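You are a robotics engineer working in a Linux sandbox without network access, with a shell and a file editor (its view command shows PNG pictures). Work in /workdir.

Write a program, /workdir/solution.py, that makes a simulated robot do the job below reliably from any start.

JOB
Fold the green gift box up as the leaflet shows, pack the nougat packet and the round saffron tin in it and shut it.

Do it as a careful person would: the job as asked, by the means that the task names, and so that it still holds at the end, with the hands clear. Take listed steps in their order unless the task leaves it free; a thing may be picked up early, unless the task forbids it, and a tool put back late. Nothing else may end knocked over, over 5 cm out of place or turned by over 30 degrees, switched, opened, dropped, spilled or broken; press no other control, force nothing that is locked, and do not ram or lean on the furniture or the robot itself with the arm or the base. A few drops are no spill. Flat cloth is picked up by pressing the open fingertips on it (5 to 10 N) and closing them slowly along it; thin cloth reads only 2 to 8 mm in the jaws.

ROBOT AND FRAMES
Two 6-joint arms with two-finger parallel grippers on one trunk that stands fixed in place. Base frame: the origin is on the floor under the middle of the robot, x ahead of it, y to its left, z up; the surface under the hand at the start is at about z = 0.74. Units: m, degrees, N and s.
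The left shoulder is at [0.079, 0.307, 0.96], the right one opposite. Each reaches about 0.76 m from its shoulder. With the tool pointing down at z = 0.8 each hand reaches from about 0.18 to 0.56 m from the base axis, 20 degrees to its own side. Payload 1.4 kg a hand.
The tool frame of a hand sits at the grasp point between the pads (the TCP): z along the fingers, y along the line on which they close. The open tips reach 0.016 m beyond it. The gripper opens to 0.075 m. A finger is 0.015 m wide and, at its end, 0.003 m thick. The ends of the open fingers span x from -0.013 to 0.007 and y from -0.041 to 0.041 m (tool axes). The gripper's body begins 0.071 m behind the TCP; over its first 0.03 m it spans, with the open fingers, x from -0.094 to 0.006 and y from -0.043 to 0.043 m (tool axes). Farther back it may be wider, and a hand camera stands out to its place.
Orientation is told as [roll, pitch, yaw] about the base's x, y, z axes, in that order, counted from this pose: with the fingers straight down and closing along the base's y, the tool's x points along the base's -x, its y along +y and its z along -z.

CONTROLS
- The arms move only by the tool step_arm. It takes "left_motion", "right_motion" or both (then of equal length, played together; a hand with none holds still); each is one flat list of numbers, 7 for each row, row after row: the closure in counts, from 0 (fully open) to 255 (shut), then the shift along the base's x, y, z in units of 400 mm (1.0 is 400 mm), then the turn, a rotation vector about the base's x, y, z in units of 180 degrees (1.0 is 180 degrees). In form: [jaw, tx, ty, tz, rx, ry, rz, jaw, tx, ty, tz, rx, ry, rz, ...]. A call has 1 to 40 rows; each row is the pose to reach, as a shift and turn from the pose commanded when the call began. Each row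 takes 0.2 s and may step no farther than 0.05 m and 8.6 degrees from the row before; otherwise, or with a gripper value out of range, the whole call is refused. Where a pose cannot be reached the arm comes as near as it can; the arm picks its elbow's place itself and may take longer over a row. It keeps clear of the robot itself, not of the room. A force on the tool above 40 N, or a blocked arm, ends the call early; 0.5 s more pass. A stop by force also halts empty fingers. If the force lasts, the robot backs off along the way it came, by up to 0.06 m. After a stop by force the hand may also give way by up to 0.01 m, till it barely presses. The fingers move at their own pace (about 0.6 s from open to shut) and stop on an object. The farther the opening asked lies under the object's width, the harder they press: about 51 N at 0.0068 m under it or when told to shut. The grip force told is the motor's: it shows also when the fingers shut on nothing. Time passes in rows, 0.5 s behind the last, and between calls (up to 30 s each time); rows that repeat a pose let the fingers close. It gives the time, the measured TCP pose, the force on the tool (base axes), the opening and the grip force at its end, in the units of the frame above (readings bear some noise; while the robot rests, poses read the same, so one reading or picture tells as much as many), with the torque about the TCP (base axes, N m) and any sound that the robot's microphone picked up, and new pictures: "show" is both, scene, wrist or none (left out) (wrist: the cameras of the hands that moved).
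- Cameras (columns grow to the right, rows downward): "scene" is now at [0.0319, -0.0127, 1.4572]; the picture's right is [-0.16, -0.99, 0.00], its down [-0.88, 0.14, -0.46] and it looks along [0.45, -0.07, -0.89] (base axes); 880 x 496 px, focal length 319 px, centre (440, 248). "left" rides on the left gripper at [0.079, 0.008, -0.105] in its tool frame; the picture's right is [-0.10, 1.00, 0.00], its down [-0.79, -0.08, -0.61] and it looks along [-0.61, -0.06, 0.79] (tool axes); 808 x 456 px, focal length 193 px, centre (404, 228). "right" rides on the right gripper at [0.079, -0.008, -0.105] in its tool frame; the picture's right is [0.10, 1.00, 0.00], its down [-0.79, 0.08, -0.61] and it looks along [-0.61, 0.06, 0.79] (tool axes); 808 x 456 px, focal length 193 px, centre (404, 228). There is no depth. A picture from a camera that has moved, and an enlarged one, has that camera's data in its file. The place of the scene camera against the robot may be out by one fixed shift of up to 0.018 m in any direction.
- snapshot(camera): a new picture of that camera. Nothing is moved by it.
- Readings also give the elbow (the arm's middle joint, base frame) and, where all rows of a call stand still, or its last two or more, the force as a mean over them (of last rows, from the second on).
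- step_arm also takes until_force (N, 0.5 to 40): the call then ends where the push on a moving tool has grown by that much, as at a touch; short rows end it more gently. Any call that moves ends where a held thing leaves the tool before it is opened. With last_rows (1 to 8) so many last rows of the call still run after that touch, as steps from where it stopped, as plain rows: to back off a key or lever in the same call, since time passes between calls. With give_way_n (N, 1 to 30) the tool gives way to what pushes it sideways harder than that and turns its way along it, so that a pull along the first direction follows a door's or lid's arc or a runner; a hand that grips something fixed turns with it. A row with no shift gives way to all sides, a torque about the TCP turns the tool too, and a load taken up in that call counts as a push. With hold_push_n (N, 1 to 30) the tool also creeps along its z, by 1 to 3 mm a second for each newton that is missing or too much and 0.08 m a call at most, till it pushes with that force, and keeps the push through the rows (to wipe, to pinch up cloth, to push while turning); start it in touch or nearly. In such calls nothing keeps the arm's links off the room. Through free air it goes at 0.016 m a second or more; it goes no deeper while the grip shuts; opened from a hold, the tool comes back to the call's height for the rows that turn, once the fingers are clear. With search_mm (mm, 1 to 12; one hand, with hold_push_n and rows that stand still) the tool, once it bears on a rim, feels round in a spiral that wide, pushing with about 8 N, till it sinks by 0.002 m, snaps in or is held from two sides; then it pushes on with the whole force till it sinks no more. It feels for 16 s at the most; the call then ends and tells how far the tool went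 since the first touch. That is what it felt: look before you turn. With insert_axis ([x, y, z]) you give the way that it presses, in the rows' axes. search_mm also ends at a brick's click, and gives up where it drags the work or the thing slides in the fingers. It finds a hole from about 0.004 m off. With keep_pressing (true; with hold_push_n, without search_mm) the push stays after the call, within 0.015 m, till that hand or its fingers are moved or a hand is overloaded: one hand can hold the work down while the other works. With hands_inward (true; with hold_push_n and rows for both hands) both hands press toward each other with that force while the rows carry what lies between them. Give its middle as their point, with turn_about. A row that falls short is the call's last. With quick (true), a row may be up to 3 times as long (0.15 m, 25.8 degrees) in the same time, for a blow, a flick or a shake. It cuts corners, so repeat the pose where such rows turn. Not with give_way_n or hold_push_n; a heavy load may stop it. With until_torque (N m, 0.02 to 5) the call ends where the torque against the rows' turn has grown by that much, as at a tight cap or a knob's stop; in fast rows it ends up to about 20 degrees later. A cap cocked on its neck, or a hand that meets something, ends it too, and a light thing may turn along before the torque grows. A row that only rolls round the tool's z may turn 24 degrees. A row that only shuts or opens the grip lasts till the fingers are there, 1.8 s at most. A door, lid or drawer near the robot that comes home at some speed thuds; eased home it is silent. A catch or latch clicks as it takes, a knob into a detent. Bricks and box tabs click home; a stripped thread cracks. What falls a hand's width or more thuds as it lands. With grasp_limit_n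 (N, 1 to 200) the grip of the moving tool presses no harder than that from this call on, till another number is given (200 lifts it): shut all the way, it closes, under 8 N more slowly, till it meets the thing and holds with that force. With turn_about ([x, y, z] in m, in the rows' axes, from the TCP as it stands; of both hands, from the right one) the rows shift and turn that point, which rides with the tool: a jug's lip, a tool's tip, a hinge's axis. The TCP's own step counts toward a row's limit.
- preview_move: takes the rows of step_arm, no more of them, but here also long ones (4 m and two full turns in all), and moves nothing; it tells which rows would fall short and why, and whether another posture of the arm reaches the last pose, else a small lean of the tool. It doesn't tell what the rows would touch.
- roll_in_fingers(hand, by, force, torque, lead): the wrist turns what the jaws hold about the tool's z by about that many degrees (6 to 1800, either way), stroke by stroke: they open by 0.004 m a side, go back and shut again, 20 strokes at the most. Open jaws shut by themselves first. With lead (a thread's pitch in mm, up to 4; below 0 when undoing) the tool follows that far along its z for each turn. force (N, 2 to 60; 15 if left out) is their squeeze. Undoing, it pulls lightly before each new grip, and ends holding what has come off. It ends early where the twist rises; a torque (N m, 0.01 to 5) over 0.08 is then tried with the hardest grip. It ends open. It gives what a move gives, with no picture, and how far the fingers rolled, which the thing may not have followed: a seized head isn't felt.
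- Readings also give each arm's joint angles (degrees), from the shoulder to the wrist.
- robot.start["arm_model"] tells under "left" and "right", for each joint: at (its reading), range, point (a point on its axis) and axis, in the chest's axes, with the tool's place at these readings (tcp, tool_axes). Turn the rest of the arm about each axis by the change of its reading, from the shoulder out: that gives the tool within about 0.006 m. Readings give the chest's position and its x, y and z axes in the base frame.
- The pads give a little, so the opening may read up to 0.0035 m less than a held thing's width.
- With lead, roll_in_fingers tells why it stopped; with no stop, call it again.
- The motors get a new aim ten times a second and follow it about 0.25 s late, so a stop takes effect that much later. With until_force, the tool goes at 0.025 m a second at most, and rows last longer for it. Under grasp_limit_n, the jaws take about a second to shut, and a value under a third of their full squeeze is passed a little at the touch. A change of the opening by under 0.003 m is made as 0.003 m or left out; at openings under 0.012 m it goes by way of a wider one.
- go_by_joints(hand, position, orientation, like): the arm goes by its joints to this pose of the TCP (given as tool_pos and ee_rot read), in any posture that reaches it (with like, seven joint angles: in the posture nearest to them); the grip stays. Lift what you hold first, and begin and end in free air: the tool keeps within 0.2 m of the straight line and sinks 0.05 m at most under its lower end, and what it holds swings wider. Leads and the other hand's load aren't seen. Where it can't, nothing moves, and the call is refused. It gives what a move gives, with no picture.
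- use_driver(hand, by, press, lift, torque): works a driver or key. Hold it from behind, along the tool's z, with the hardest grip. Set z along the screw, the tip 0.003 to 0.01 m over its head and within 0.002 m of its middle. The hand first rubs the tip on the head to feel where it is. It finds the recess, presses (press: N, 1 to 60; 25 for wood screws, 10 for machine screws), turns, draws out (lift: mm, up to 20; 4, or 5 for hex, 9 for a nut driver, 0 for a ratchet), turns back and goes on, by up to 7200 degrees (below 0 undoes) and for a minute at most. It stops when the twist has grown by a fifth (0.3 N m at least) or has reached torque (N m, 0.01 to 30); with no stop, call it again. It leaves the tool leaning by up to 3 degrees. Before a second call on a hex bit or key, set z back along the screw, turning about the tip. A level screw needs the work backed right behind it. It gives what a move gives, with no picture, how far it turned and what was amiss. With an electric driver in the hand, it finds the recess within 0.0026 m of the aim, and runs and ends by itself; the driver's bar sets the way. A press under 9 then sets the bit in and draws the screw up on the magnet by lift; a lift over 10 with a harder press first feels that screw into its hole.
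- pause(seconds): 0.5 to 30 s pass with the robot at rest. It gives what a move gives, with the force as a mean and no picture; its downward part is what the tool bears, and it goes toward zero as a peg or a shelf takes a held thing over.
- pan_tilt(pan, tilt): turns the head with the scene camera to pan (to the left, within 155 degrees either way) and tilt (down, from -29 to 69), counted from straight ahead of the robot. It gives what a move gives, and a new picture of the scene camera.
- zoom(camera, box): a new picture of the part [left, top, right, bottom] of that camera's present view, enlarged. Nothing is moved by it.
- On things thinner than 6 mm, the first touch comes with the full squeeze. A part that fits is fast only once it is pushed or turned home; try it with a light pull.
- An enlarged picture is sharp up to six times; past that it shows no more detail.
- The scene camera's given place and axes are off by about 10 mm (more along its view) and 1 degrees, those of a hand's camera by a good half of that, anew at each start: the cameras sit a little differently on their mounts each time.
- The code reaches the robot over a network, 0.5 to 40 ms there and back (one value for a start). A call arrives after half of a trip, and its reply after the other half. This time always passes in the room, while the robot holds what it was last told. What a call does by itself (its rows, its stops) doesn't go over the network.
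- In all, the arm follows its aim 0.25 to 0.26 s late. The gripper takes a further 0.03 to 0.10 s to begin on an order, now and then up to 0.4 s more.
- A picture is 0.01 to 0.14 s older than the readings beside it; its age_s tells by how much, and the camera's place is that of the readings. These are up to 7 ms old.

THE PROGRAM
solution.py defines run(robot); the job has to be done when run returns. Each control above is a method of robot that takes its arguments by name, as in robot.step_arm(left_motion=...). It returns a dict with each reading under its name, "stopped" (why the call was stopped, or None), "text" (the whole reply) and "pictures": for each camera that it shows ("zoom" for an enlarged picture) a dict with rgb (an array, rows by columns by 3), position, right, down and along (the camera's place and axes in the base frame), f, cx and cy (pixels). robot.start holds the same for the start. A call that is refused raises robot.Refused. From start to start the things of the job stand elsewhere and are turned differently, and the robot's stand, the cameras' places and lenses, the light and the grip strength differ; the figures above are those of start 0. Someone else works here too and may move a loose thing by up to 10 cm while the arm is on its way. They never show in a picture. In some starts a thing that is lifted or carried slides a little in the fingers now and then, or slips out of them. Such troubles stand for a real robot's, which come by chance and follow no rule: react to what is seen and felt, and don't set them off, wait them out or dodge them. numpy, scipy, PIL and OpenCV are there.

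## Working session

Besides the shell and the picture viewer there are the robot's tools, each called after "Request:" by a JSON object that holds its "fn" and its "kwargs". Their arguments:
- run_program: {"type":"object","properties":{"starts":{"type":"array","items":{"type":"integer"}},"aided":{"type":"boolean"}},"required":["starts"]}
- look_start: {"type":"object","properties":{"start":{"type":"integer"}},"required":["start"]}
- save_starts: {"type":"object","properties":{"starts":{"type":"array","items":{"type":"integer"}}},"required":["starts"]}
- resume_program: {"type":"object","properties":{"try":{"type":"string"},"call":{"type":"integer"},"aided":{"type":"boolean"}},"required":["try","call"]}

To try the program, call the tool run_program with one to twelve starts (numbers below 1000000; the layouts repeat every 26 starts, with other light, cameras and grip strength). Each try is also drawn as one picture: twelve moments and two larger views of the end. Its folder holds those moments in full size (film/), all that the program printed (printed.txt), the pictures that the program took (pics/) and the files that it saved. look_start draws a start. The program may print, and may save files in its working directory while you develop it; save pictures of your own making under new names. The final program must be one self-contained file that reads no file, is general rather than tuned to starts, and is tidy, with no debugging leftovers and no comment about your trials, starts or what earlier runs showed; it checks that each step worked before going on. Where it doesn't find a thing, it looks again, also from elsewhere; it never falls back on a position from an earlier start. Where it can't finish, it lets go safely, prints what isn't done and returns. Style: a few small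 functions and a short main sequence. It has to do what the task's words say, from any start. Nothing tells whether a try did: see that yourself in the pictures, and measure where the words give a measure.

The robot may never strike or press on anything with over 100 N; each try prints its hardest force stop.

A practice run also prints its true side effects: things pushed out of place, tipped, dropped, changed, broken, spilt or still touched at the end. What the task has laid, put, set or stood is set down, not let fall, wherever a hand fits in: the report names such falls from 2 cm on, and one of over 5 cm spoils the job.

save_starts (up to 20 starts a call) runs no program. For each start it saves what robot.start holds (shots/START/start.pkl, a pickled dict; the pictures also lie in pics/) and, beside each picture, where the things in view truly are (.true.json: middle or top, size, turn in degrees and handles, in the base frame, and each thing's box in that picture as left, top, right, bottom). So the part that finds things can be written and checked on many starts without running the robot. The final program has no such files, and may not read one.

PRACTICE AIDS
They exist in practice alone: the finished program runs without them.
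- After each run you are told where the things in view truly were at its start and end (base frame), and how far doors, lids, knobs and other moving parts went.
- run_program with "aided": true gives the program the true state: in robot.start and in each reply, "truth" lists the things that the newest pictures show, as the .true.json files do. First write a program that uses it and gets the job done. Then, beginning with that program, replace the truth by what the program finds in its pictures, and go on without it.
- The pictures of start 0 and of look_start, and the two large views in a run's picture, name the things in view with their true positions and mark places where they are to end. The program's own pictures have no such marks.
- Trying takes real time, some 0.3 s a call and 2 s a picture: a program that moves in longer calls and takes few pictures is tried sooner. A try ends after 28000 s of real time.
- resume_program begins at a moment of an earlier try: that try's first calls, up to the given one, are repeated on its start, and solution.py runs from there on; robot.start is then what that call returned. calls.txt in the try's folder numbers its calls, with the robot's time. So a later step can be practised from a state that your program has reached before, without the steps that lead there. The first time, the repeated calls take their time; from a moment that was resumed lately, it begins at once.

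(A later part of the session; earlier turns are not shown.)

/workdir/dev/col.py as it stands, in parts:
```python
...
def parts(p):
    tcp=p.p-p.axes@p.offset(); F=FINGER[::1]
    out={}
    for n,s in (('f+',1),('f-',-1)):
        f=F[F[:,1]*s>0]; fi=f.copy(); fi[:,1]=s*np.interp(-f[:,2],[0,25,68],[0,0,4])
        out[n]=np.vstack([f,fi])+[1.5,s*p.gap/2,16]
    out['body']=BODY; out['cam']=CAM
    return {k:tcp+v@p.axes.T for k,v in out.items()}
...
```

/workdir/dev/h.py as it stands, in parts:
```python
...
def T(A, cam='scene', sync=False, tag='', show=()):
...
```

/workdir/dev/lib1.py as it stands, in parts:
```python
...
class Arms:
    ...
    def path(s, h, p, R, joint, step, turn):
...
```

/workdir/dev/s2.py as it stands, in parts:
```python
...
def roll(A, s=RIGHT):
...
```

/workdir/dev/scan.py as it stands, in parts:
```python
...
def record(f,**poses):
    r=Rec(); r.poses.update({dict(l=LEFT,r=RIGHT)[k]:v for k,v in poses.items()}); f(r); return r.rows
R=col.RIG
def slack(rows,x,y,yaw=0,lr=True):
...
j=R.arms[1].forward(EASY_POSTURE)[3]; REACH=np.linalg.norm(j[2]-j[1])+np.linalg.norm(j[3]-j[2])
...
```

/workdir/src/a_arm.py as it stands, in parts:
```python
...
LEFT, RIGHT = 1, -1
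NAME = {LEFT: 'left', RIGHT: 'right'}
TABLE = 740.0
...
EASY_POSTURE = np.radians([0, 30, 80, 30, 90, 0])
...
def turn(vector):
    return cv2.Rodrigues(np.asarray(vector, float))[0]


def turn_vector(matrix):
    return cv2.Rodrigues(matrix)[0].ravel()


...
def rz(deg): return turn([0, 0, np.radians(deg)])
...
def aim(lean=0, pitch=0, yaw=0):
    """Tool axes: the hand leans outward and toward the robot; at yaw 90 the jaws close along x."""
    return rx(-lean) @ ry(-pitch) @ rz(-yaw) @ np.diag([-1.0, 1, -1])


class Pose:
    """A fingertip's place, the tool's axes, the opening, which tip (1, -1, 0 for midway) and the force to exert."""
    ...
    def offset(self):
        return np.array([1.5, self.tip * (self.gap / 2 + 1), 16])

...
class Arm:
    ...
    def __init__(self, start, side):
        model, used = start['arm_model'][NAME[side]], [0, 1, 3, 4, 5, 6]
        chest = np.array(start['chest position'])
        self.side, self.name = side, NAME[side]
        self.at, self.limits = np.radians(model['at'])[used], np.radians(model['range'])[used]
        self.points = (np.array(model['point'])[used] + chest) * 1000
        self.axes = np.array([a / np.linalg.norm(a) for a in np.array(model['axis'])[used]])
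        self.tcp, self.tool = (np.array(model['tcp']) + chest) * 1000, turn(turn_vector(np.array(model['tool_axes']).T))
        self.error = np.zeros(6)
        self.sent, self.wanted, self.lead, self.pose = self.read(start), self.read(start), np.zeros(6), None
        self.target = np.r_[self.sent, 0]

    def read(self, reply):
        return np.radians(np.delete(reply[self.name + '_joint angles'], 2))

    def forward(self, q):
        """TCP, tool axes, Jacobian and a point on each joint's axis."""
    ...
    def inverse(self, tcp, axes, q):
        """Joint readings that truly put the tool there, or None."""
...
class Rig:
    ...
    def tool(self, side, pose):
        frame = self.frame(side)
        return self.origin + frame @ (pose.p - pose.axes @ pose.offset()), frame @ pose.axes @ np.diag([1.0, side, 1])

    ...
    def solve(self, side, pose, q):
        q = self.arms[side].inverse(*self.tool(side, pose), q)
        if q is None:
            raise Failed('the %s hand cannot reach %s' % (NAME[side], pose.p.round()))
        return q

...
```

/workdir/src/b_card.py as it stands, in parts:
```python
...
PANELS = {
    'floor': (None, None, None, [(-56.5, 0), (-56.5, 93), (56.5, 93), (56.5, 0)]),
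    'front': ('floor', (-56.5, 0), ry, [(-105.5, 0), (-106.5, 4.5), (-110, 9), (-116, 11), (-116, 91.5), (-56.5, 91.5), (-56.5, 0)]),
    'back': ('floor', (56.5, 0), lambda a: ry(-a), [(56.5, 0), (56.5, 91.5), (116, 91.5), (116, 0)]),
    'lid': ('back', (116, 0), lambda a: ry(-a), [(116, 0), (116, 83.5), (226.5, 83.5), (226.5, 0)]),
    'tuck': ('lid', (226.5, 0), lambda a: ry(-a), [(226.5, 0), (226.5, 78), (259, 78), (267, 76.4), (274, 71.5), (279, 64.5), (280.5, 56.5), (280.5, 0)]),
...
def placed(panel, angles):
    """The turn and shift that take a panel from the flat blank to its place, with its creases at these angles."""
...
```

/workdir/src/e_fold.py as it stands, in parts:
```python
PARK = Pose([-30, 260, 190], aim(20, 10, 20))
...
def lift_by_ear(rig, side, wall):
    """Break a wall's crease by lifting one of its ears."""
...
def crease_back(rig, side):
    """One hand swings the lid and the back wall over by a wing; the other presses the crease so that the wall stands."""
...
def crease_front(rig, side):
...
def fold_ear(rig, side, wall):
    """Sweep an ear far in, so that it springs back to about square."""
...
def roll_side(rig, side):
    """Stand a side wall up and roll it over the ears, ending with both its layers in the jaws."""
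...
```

View /workdir/pics/a.png

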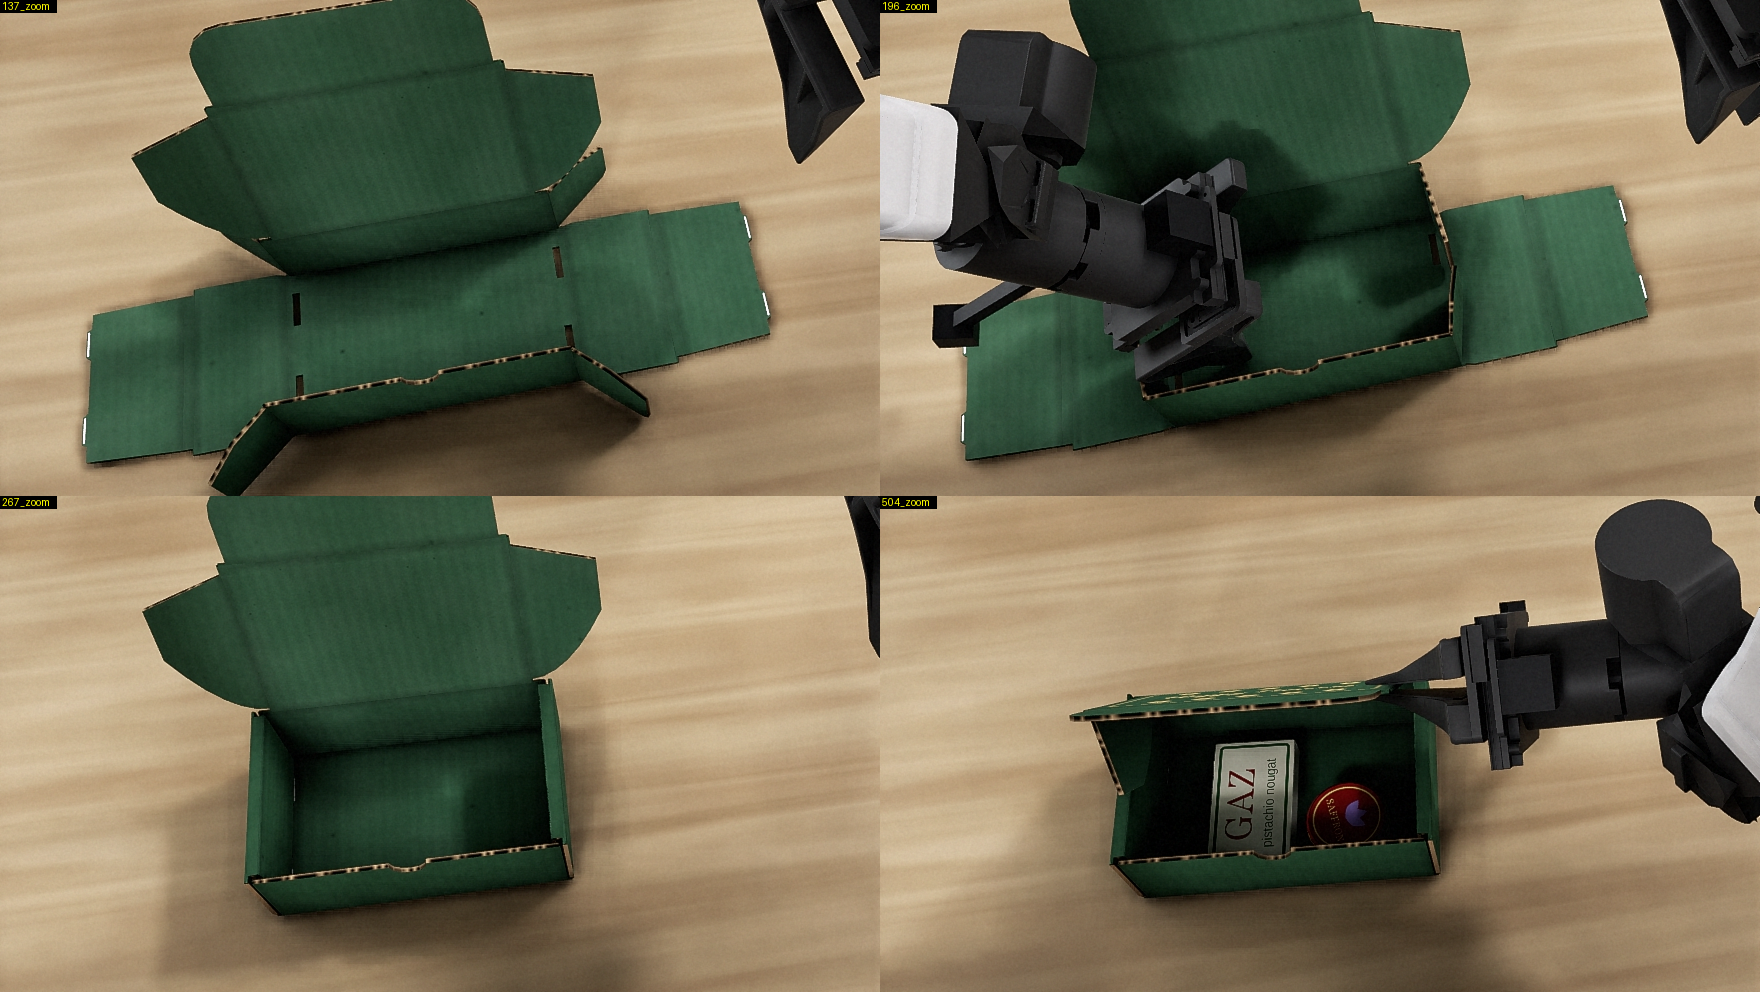

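```bash
cd /workdir; cat > src/c_see.py <<'E'


SHARED = ('front', 'back', 'lid', 'tuck')
CREASES = [(0, p) for p in SHARED] + [(s, p) for s in NAME for p in PANELS if p not in SHARED + ('floor',)]
RIMS = {panel: np.vstack([np.linspace(a, b, int(np.hypot(*np.subtract(b, a)) / 5) + 1, endpoint=False)
                          for a, b in zip(corners, corners[1:] + corners[:1])]) for panel, (*_, corners) in PANELS.items()}


def half(folds, side):
    return {panel: angle for (s, panel), angle in folds.items() if s in (0, side)}


class View:
    """A picture, how green and how much like the table each pixel is, and the camera."""

    def __init__(self, picture, camera=None):
        self.rgb = cv2.GaussianBlur(picture['rgb'].astype(np.float32), (0, 0), 0.8)
        red, green = self.rgb[..., 0], self.rgb[..., 1]
        hue = (green - red) / (green + red + 12)
        self.green = np.clip((hue - 0.02) / 0.1, 0, 1)
        self.bare = np.float32((hue < -0.04) | (hue < 0.04) & (red > 150))
        self.f, self.centre = picture['f'], np.array([picture['cx'], picture['cy']]) - 0.5
        axes = turn(turn_vector(np.array([picture[k] for k in ('right', 'down', 'along')]).T))
        self.place, self.axes = camera or (np.array(picture['position']) * 1000, axes)

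    def project(self, points):
        local = (points - self.place) @ self.axes
        return self.centre + self.f * local[..., :2] / np.maximum(local[..., 2:], 10)

    def at_height(self, pixels, z):
        rays = np.insert((pixels - self.centre) / self.f, 2, 1, axis=-1) @ self.axes.T
        return self.place + rays * (z - self.place[2]) / rays[..., 2:]

    def rims(self, origin, yaw, folds):
        """Pixels along the rim of each panel's near face."""
        out = []
        for side in NAME:
            frame, angles = rz(yaw) @ np.diag([1.0, side, 1]), half(folds, side)
            for panel, rim in RIMS.items():
                rot, shift = placed(panel, angles)
                rot, shift = frame @ rot, origin + frame @ shift
                out.append(self.project(shift + rim @ rot[:, :2].T + 3 * rot[:, 2] * ((self.place - shift) @ rot[:, 2] > 1.5)))
        return out

    def shape(self, rims, shrink=1):
        mask = np.zeros(np.array(self.green.shape) // shrink, np.float32)
        for rim in rims:
            cv2.fillPoly(mask, [np.int32(rim * 16 / shrink)], 1, shift=4)
        return mask


def sample(image, pixels):
    return map_coordinates(image, [pixels[..., 1], pixels[..., 0]], order=1)


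def match_edges(view, rims, reach):
    """For the rim points on the card's outline: their indices, outward normals and the way to the edge in the picture."""
    points, mask = np.vstack(rims), view.shape(rims)
    normals = np.vstack([np.roll(rim, 1, 0) - np.roll(rim, -1, 0) for rim in rims])[:, ::-1] * [1, -1]
    normals /= np.linalg.norm(normals, axis=1, keepdims=True) + 1e-9
    covered = sample(mask, points[:, None] + np.array([-7, -3, 3, 7])[:, None] * normals[:, None]) @ [1, 1, -1, -1]
    index = np.flatnonzero(np.abs(covered) > 1.8)
    normals, steps = normals[index] * np.sign(covered[index, None]), np.arange(-reach - 4.5, reach + 4.6, 0.5)
    lines = points[index, None] + steps[:, None] * normals[:, None]
    green, bare, steps = sample(view.green, lines), sample(view.bare, lines), steps[9:-9]
    score = (green[:, 7:-11] - green[:, 11:-7]) * green[:, 3:-15] * bare[:, 18:]
    best = (score * np.exp(-0.5 * (steps / reach) ** 2)).argmax(1)
    found = score[np.arange(len(best)), best] > 0.25
    return index[found], normals[found], steps[best[found]]


def fit_edges(view, rims_for, spread, reaches):
    """The small changes, of about this spread, that lay rims_for(changes) on the picture, and how many points agree."""
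    x = np.zeros(len(spread))
    for reach in reaches:
        rims = rims_for(x * spread)
        index, normals, way = match_edges(view, rims, reach)
        slopes = np.array([((np.vstack(rims_for((x + d) * spread)) - np.vstack(rims))[index] * normals).sum(1) / 1e-3
                           for d in 1e-3 * np.eye(len(x))]).T
        step = np.zeros(len(x))
        for scale in np.geomspace(reach, 0.5 + reach / 8, 6):
            weighted = slopes.T / (scale ** 2 + (way - slopes @ step) ** 2) / 4
            step = np.linalg.solve(weighted @ slopes + np.eye(len(x)), weighted @ way - x)
        x += step
    return x * spread, int((np.abs(way - slopes @ step) < 1.2).sum())


def search_box(view, origin, yaw, folds):
    """The place and turn at which the card's shape best covers the green of the picture."""
    seen = cv2.resize(view.green - view.bare, None, fx=0.25, fy=0.25, interpolation=cv2.INTER_AREA)
    for turns in (range(-40, 41, 8), range(-6, 7, 2)):
        tries = []
        for change in turns:
            shape = view.shape(view.rims(origin, yaw + change, folds), 4)
            template = (2 * shape - cv2.dilate(shape, np.ones((7, 7))))
            scores = cv2.matchTemplate(np.pad(seen, 50), template, cv2.TM_CCORR)
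            tries.append(cv2.minMaxLoc(scores)[1::2] + (change,))
        _, spot, change = max(tries)
        origin, yaw = view.at_height(view.project(origin) + 4 * (np.array(spot) - 50), TABLE), yaw + change
    return origin, yaw


def fit_box(view, origin, yaw, folds):
    """Place, turn and folds of the box, and how many points agree."""
    def state(x):
        return origin + [*x[:2], 0], yaw + x[2], {**folds, **{c: folds[c] + d for c, d in zip(loose, x[3:])}}
    loose = [c for c in CREASES if c in folds]
    x, count = fit_edges(view, lambda x: view.rims(*state(x)), np.r_[10, 10, 4, [6] * len(loose)], (24, 16, 10, 6, 4, 2))
    return count, *state(x)


def fit_camera(view, origin, yaw):
    """Correct the view's camera by the flat blank; gives how many points agree."""
    place, axes = view.place, view.axes

    def rims_for(x):
        view.place, view.axes = place + x[:3], turn(x[3:]) @ axes
        return view.rims(origin, yaw, {})
    x, count = fit_edges(view, rims_for, np.r_[[15] * 3, [0.06] * 3], (36, 28, 20, 12, 8, 5, 3, 2))
    rims_for(x)
    return count
E
cat > b.sh <<'E'
#!/bin/bash
cd /workdir; cat src/a_arm.py src/b_card.py src/c_see.py dev/h.py src/e_fold.py dev/x1.py > solution.py; python3 -m py_compile solution.py
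E
./b.sh; cat > dev/v1.py <<'E'
import sys; sys.path.insert(0,'/workdir'); sys.path.insert(0,'/workdir/dev')
from solution import *; import lay, time
for n in range(26):
    st=pickle.load(open('shots/%d/start.pkl'%n,'rb')); v=View(st['pictures']['scene']); t=lay.lay(n)['green gift box']; c=np.array(t['centre'])*1000
    t0=time.time(); o,y=search_box(v,np.array([370,150,740.]),0,{}); t1=time.time(); k,o2,y2,_=fit_box(v,o,y,{}); t2=time.time()
    k2=fit_camera(v,np.array([*c[:2],740]),t['yaw']+90)
    print(n,(o-c)[:2],y,(o2-c)[:2],'%.1f'%y2,k,k2,v.place-np.array(st['pictures']['scene']['position'])*1000,'%.2f %.2f %.2f'%(t1-t0,t2-t1,time.time()-t2))
E
python3 dev/v1.py
```

```text
0 [-8.5 24.7] 0 [-8.3 18.6] -0.3 329 338 [ 8.2 -5.6 11.2] 0.07 0.04 0.08
1 [-1.6 12.7] 0 [-7.   7.4] -0.2 166 284 [-6.6 -4.6 16.1] 0.06 0.04 0.08
2 [16.9 -6.9] 0 [ 10.3 -11. ] -0.2 324 337 [-9.1  8.9 12.7] 0.06 0.04 0.08
3 [-2.9  8.4] 0 [-3.6  5.1] -0.5 313 311 [-2.9 -7.5 -2.4] 0.05 0.04 0.08
4 [-2.3 -0.3] 0 [-5.8 -1.7] 0.2 115 197 [-12.9   1.7  10.6] 0.05 0.04 0.08
5 [-15.1   4.9] 0 [-14.9   0.4] -0.4 253 270 [ 6.6 -5.3  4.5] 0.06 0.04 0.08
6 [-1.9 -5.8] 0 [-2.3 -9.2] -0.8 137 338 [-10.5 -10.5  26. ] 0.05 0.04 0.08
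7 [-5.6 -3.5] 2 [-8.3  1.9] -0.0 130 270 [-12.6  -3.1  25.8] 0.06 0.04 0.08
8 [  1.5 -16.8] 0 [  2.3 -16.8] -0.1 309 316 [-0.4  0.1  1.3] 0.05 0.04 0.08
9 [-0.4 -8. ] 0 [ -2.2 -10.1] -0.6 201 205 [-2.9  6.5  3.7] 0.06 0.04 0.08
10 [13.9 18.9] 0 [13.3  8.6] 0.5 267 264 [-10.4   4.    1.9] 0.05 0.04 0.08
11 [ 0.1 14.9] 0 [-5.   8.4] 0.1 307 337 [-0.3 -5.6 10.5] 0.06 0.04 0.08
12 [14.  14.7] 0 [8.1 9.1] -0.1 323 325 [-2.9 -4.6 10.6] 0.06 0.04 0.08
13 [34.7 21.6] 0 [28. 19.] 0.4 263 266 [-20.3  -4.1  12. ] 0.05 0.04 0.08
14 [29.3 22.4] 2 [20.5 26.9] 1.1 148 257 [-26.1  -0.2  27.8] 0.06 0.05 0.08
15 [-13.7 -11.7] 0 [ -8.4 -12.4] 0.1 117 331 [-8.7  1.3 21.8] 0.06 0.04 0.08
16 [23.8 -7.2] 0 [ 11.4 -10.6] -1.0 169 266 [  6.5   8.4 -16.7] 0.06 0.04 0.08
17 [ 5.1 40.1] 0 [-1.  34.1] 0.6 251 264 [-6.2 -4.1  5.4] 0.06 0.04 0.08
18 [-11.7   8.2] 0 [-8.2  7.5] 0.3 157 262 [-1.4 -7.1 16.6] 0.06 0.04 0.08
19 [  4.6 -17.6] 0 [ -2.4 -17. ] -0.2 201 340 [-7.7  9.1 10.7] 0.06 0.04 0.09
20 [-5.3  9.8] -2 [-4.   1.9] 0.1 136 337 [-5.1 -4.8 22.7] 0.06 0.04 0.08
21 [17.7 18.3] 2 [ 8.6 15.3] 0.6 260 262 [-7.  -1.3  8. ] 0.06 0.04 0.08
22 [ 2.7 -4.4] 0 [  2.5 -10.5] -0.4 266 270 [-0.4  0.5  2.7] 0.06 0.04 0.08
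23 [3.6 3.2] 0 [ 2.9 -1.3] 0.5 268 320 [-4.9 -9.4 10.4] 0.06 0.04 0.09
24 [ 6.8 17.8] -2 [ 3.  17.6] -0.4 253 258 [-10.5 -12.4   8.2] 0.06 0.04 0.08
25 [-12.4  -9.8] 0 [-13.7  -9.5] 0.4 190 208 [2.9 3.7 2.4] 0.06 0.04 0.08
```

```bash
cd /workdir; cat > dev/design.py <<'E'
import sys; sys.path.insert(0,'/workdir/dev')
from scan import *
st=col.F_.start; rng=np.random.default_rng(0)
def mount(s):
    a=R.arms[s]; v=View(st['pictures'][NAME[s]]); p,r=a.forward(a.read(st))[:2]
    return r.T@(v.place-p), r.T@v.axes, v
H=Pose([4, 42, 3], aim(36, 2, 90), 52)
def work(s):
    fs=[lambda r:lift_by_ear(r,s,'front' if s<0 else 'back'),lambda r:fold_ear(r,s,'front'),lambda r:fold_ear(r,s,'back'),lambda r:roll_side(r,s),lambda r:crease_front(r,RIGHT),lambda r:crease_back(r,RIGHT)]
    return [p[s] for f in fs for t,ss,p in record(f) if s in ss and p[s].p[2]<130 and abs(p[s].p[1])<230]
def jac(s,pose,org,cam):
    R.origin=np.array([*org,740.]); R.yaw=0; a=R.arms[s]; q=a.inverse(*R.tool(s,pose),EASY_POSTURE)
    if q is None: return None
    t,rr,_=M[s]
    def f(x):
        p,r=a.forward(q+np.radians(x[:6]))[:2]
        pos=p+r@(t+x[6:9]) if cam else p+r@pose.offset()*[1,1,1]
        pos=rz(-x[14])@(pos-R.origin-[x[12],x[13],0])
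        return pos,rz(-x[14])@r@turn(np.radians(x[9:12]))@rr
    p0,r0=f(np.zeros(15)); J=[]
    for d in np.eye(15)*1e-2:
        p,r=f(d); J.append(np.r_[p-p0,np.degrees(turn_vector(r@r0.T))*4]/1e-2)
    return np.array(J).T if cam else np.array(J).T[:3]
def seen(s,pose,org):
    R.origin=np.array([*org,740.]); p,r=R.tool(s,pose); t,rr,v=M[s]; v.place,v.axes=p+r@t,r@rr
    rims=v.rims(R.origin,0,{}); m=v.shape(rims); pts=np.vstack(rims); pts=pts[(pts[:,0]>10)&(pts[:,0]<798)&(pts[:,1]>10)&(pts[:,1]<400)]
    return len(pts)/sum(map(len,rims)), m.mean(), v.place[2]-740
M={s:mount(s) for s in NAME}
W={s:[j for j in (jac(s,p,(395,140),False) for p in work(s)[::3]) if j is not None] for s in NAME}
P0=np.diag(1/np.r_[[2.5]*6,[5]*3,[.6]*3,15,15,1]**2)
C=[]
while len(C)<260:
    p=Pose([rng.choice(range(-100,101,20)),rng.choice(range(0,181,20)),rng.choice([50,70,90,110])],aim(rng.choice(range(-10,71,10)),rng.choice(range(-20,31,10)),rng.choice(range(-30,121,30))))
    a=[int(round(x)) for x in p.p]
    if min(v[:,2].min() for v in col.parts(p).values())<48: continue
    fr,area,h=seen(LEFT,p,(400,140))
    if fr<.8 or area<.1 or h<110: continue
    if min(slack([('v',[s],{s:p,-s:PARK})],x,y)[0] for s in NAME for x,y in ((395,130),(415,175)))<8: continue
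    C.append((p,{s:jac(s,p,(400,140),True) for s in NAME},fr,area,h))
def cost(sel):
    o=[]
    for s in NAME:
        cov=np.linalg.inv(P0+sum(c[1][s].T@c[1][s] for c in sel)/1.1**2); o.append(np.mean([np.diag(j@cov@j.T) for j in W[s][::4]],0))
    return np.sqrt(o)
for N in (8,12):
    sel=[]
    for _ in range(N): sel.append(min(C,key=lambda c:(cost(sel+[c])**2).sum()))
    for i in range(N): sel[i]=min(C,key=lambda c:(cost(sel[:i]+sel[i+1:]+[c])**2).sum())
    print(N,cost(sel).round(2).tolist())
    for c in sel:
        a=c[0].axes; best=min(((l,p,y) for l in range(-10,71,10) for p in range(-20,31,10) for y in range(-30,121,30)),key=lambda k:np.abs(aim(*k)-a).sum())
        print('  ',tuple(int(x) for x in c[0].p)+best,np.round(c[2:],2).tolist())
E
time python3 dev/design.py
```

```text
8 [[0.63, 0.68, 0.7], [0.68, 0.63, 0.66]]
   (80, 180, 90, -10, 30, 90) [0.95, 0.13, 210.06]
   (-100, 160, 110, 0, 20, -30) [0.94, 0.15, 199.58]
   (0, 0, 110, 50, -10, -30) [0.97, 0.29, 219.41]
   (60, 120, 90, 40, -10, 90) [0.98, 0.15, 130.63]
   (-20, 40, 50, 20, 30, 120) [0.83, 0.27, 147.77]
   (-40, 80, 50, -10, 10, -30) [0.88, 0.3, 149.62]
   (-40, 160, 110, 70, 30, -30) [0.92, 0.1, 164.41]
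   (60, 120, 90, 40, -10, 90) [0.98, 0.15, 130.63]
12 [[0.55, 0.58, 0.59], [0.59, 0.54, 0.56]]
   (0, 160, 70, 10, -10, -30) [0.86, 0.25, 205.04]
   (-20, 20, 110, 50, 30, -30) [0.95, 0.24, 179.66]
   (0, 0, 110, 50, -10, -30) [0.97, 0.29, 219.41]
   (60, 120, 90, 40, -10, 90) [0.98, 0.15, 130.63]
   (-40, 80, 90, 0, 30, 120) [0.99, 0.17, 217.14]
   (-40, 80, 110, -10, 30, 0) [0.98, 0.22, 176.32]
   (-40, 160, 110, 70, 30, -30) [0.92, 0.1, 164.41]
   (60, 120, 90, 40, -10, 90) [0.98, 0.15, 130.63]
   (80, 180, 90, -10, 30, 90) [0.95, 0.13, 210.06]
   (-100, 160, 110, 0, 20, -30) [0.94, 0.15, 199.58]
   (40, 100, 110, 40, 30, 120) [0.97, 0.24, 166.6]
   (60, 120, 90, 40, -10, 90) [0.98, 0.15, 130.63]
real	0m17.535s
user	0m17.539s
sys	0m0.055s
```

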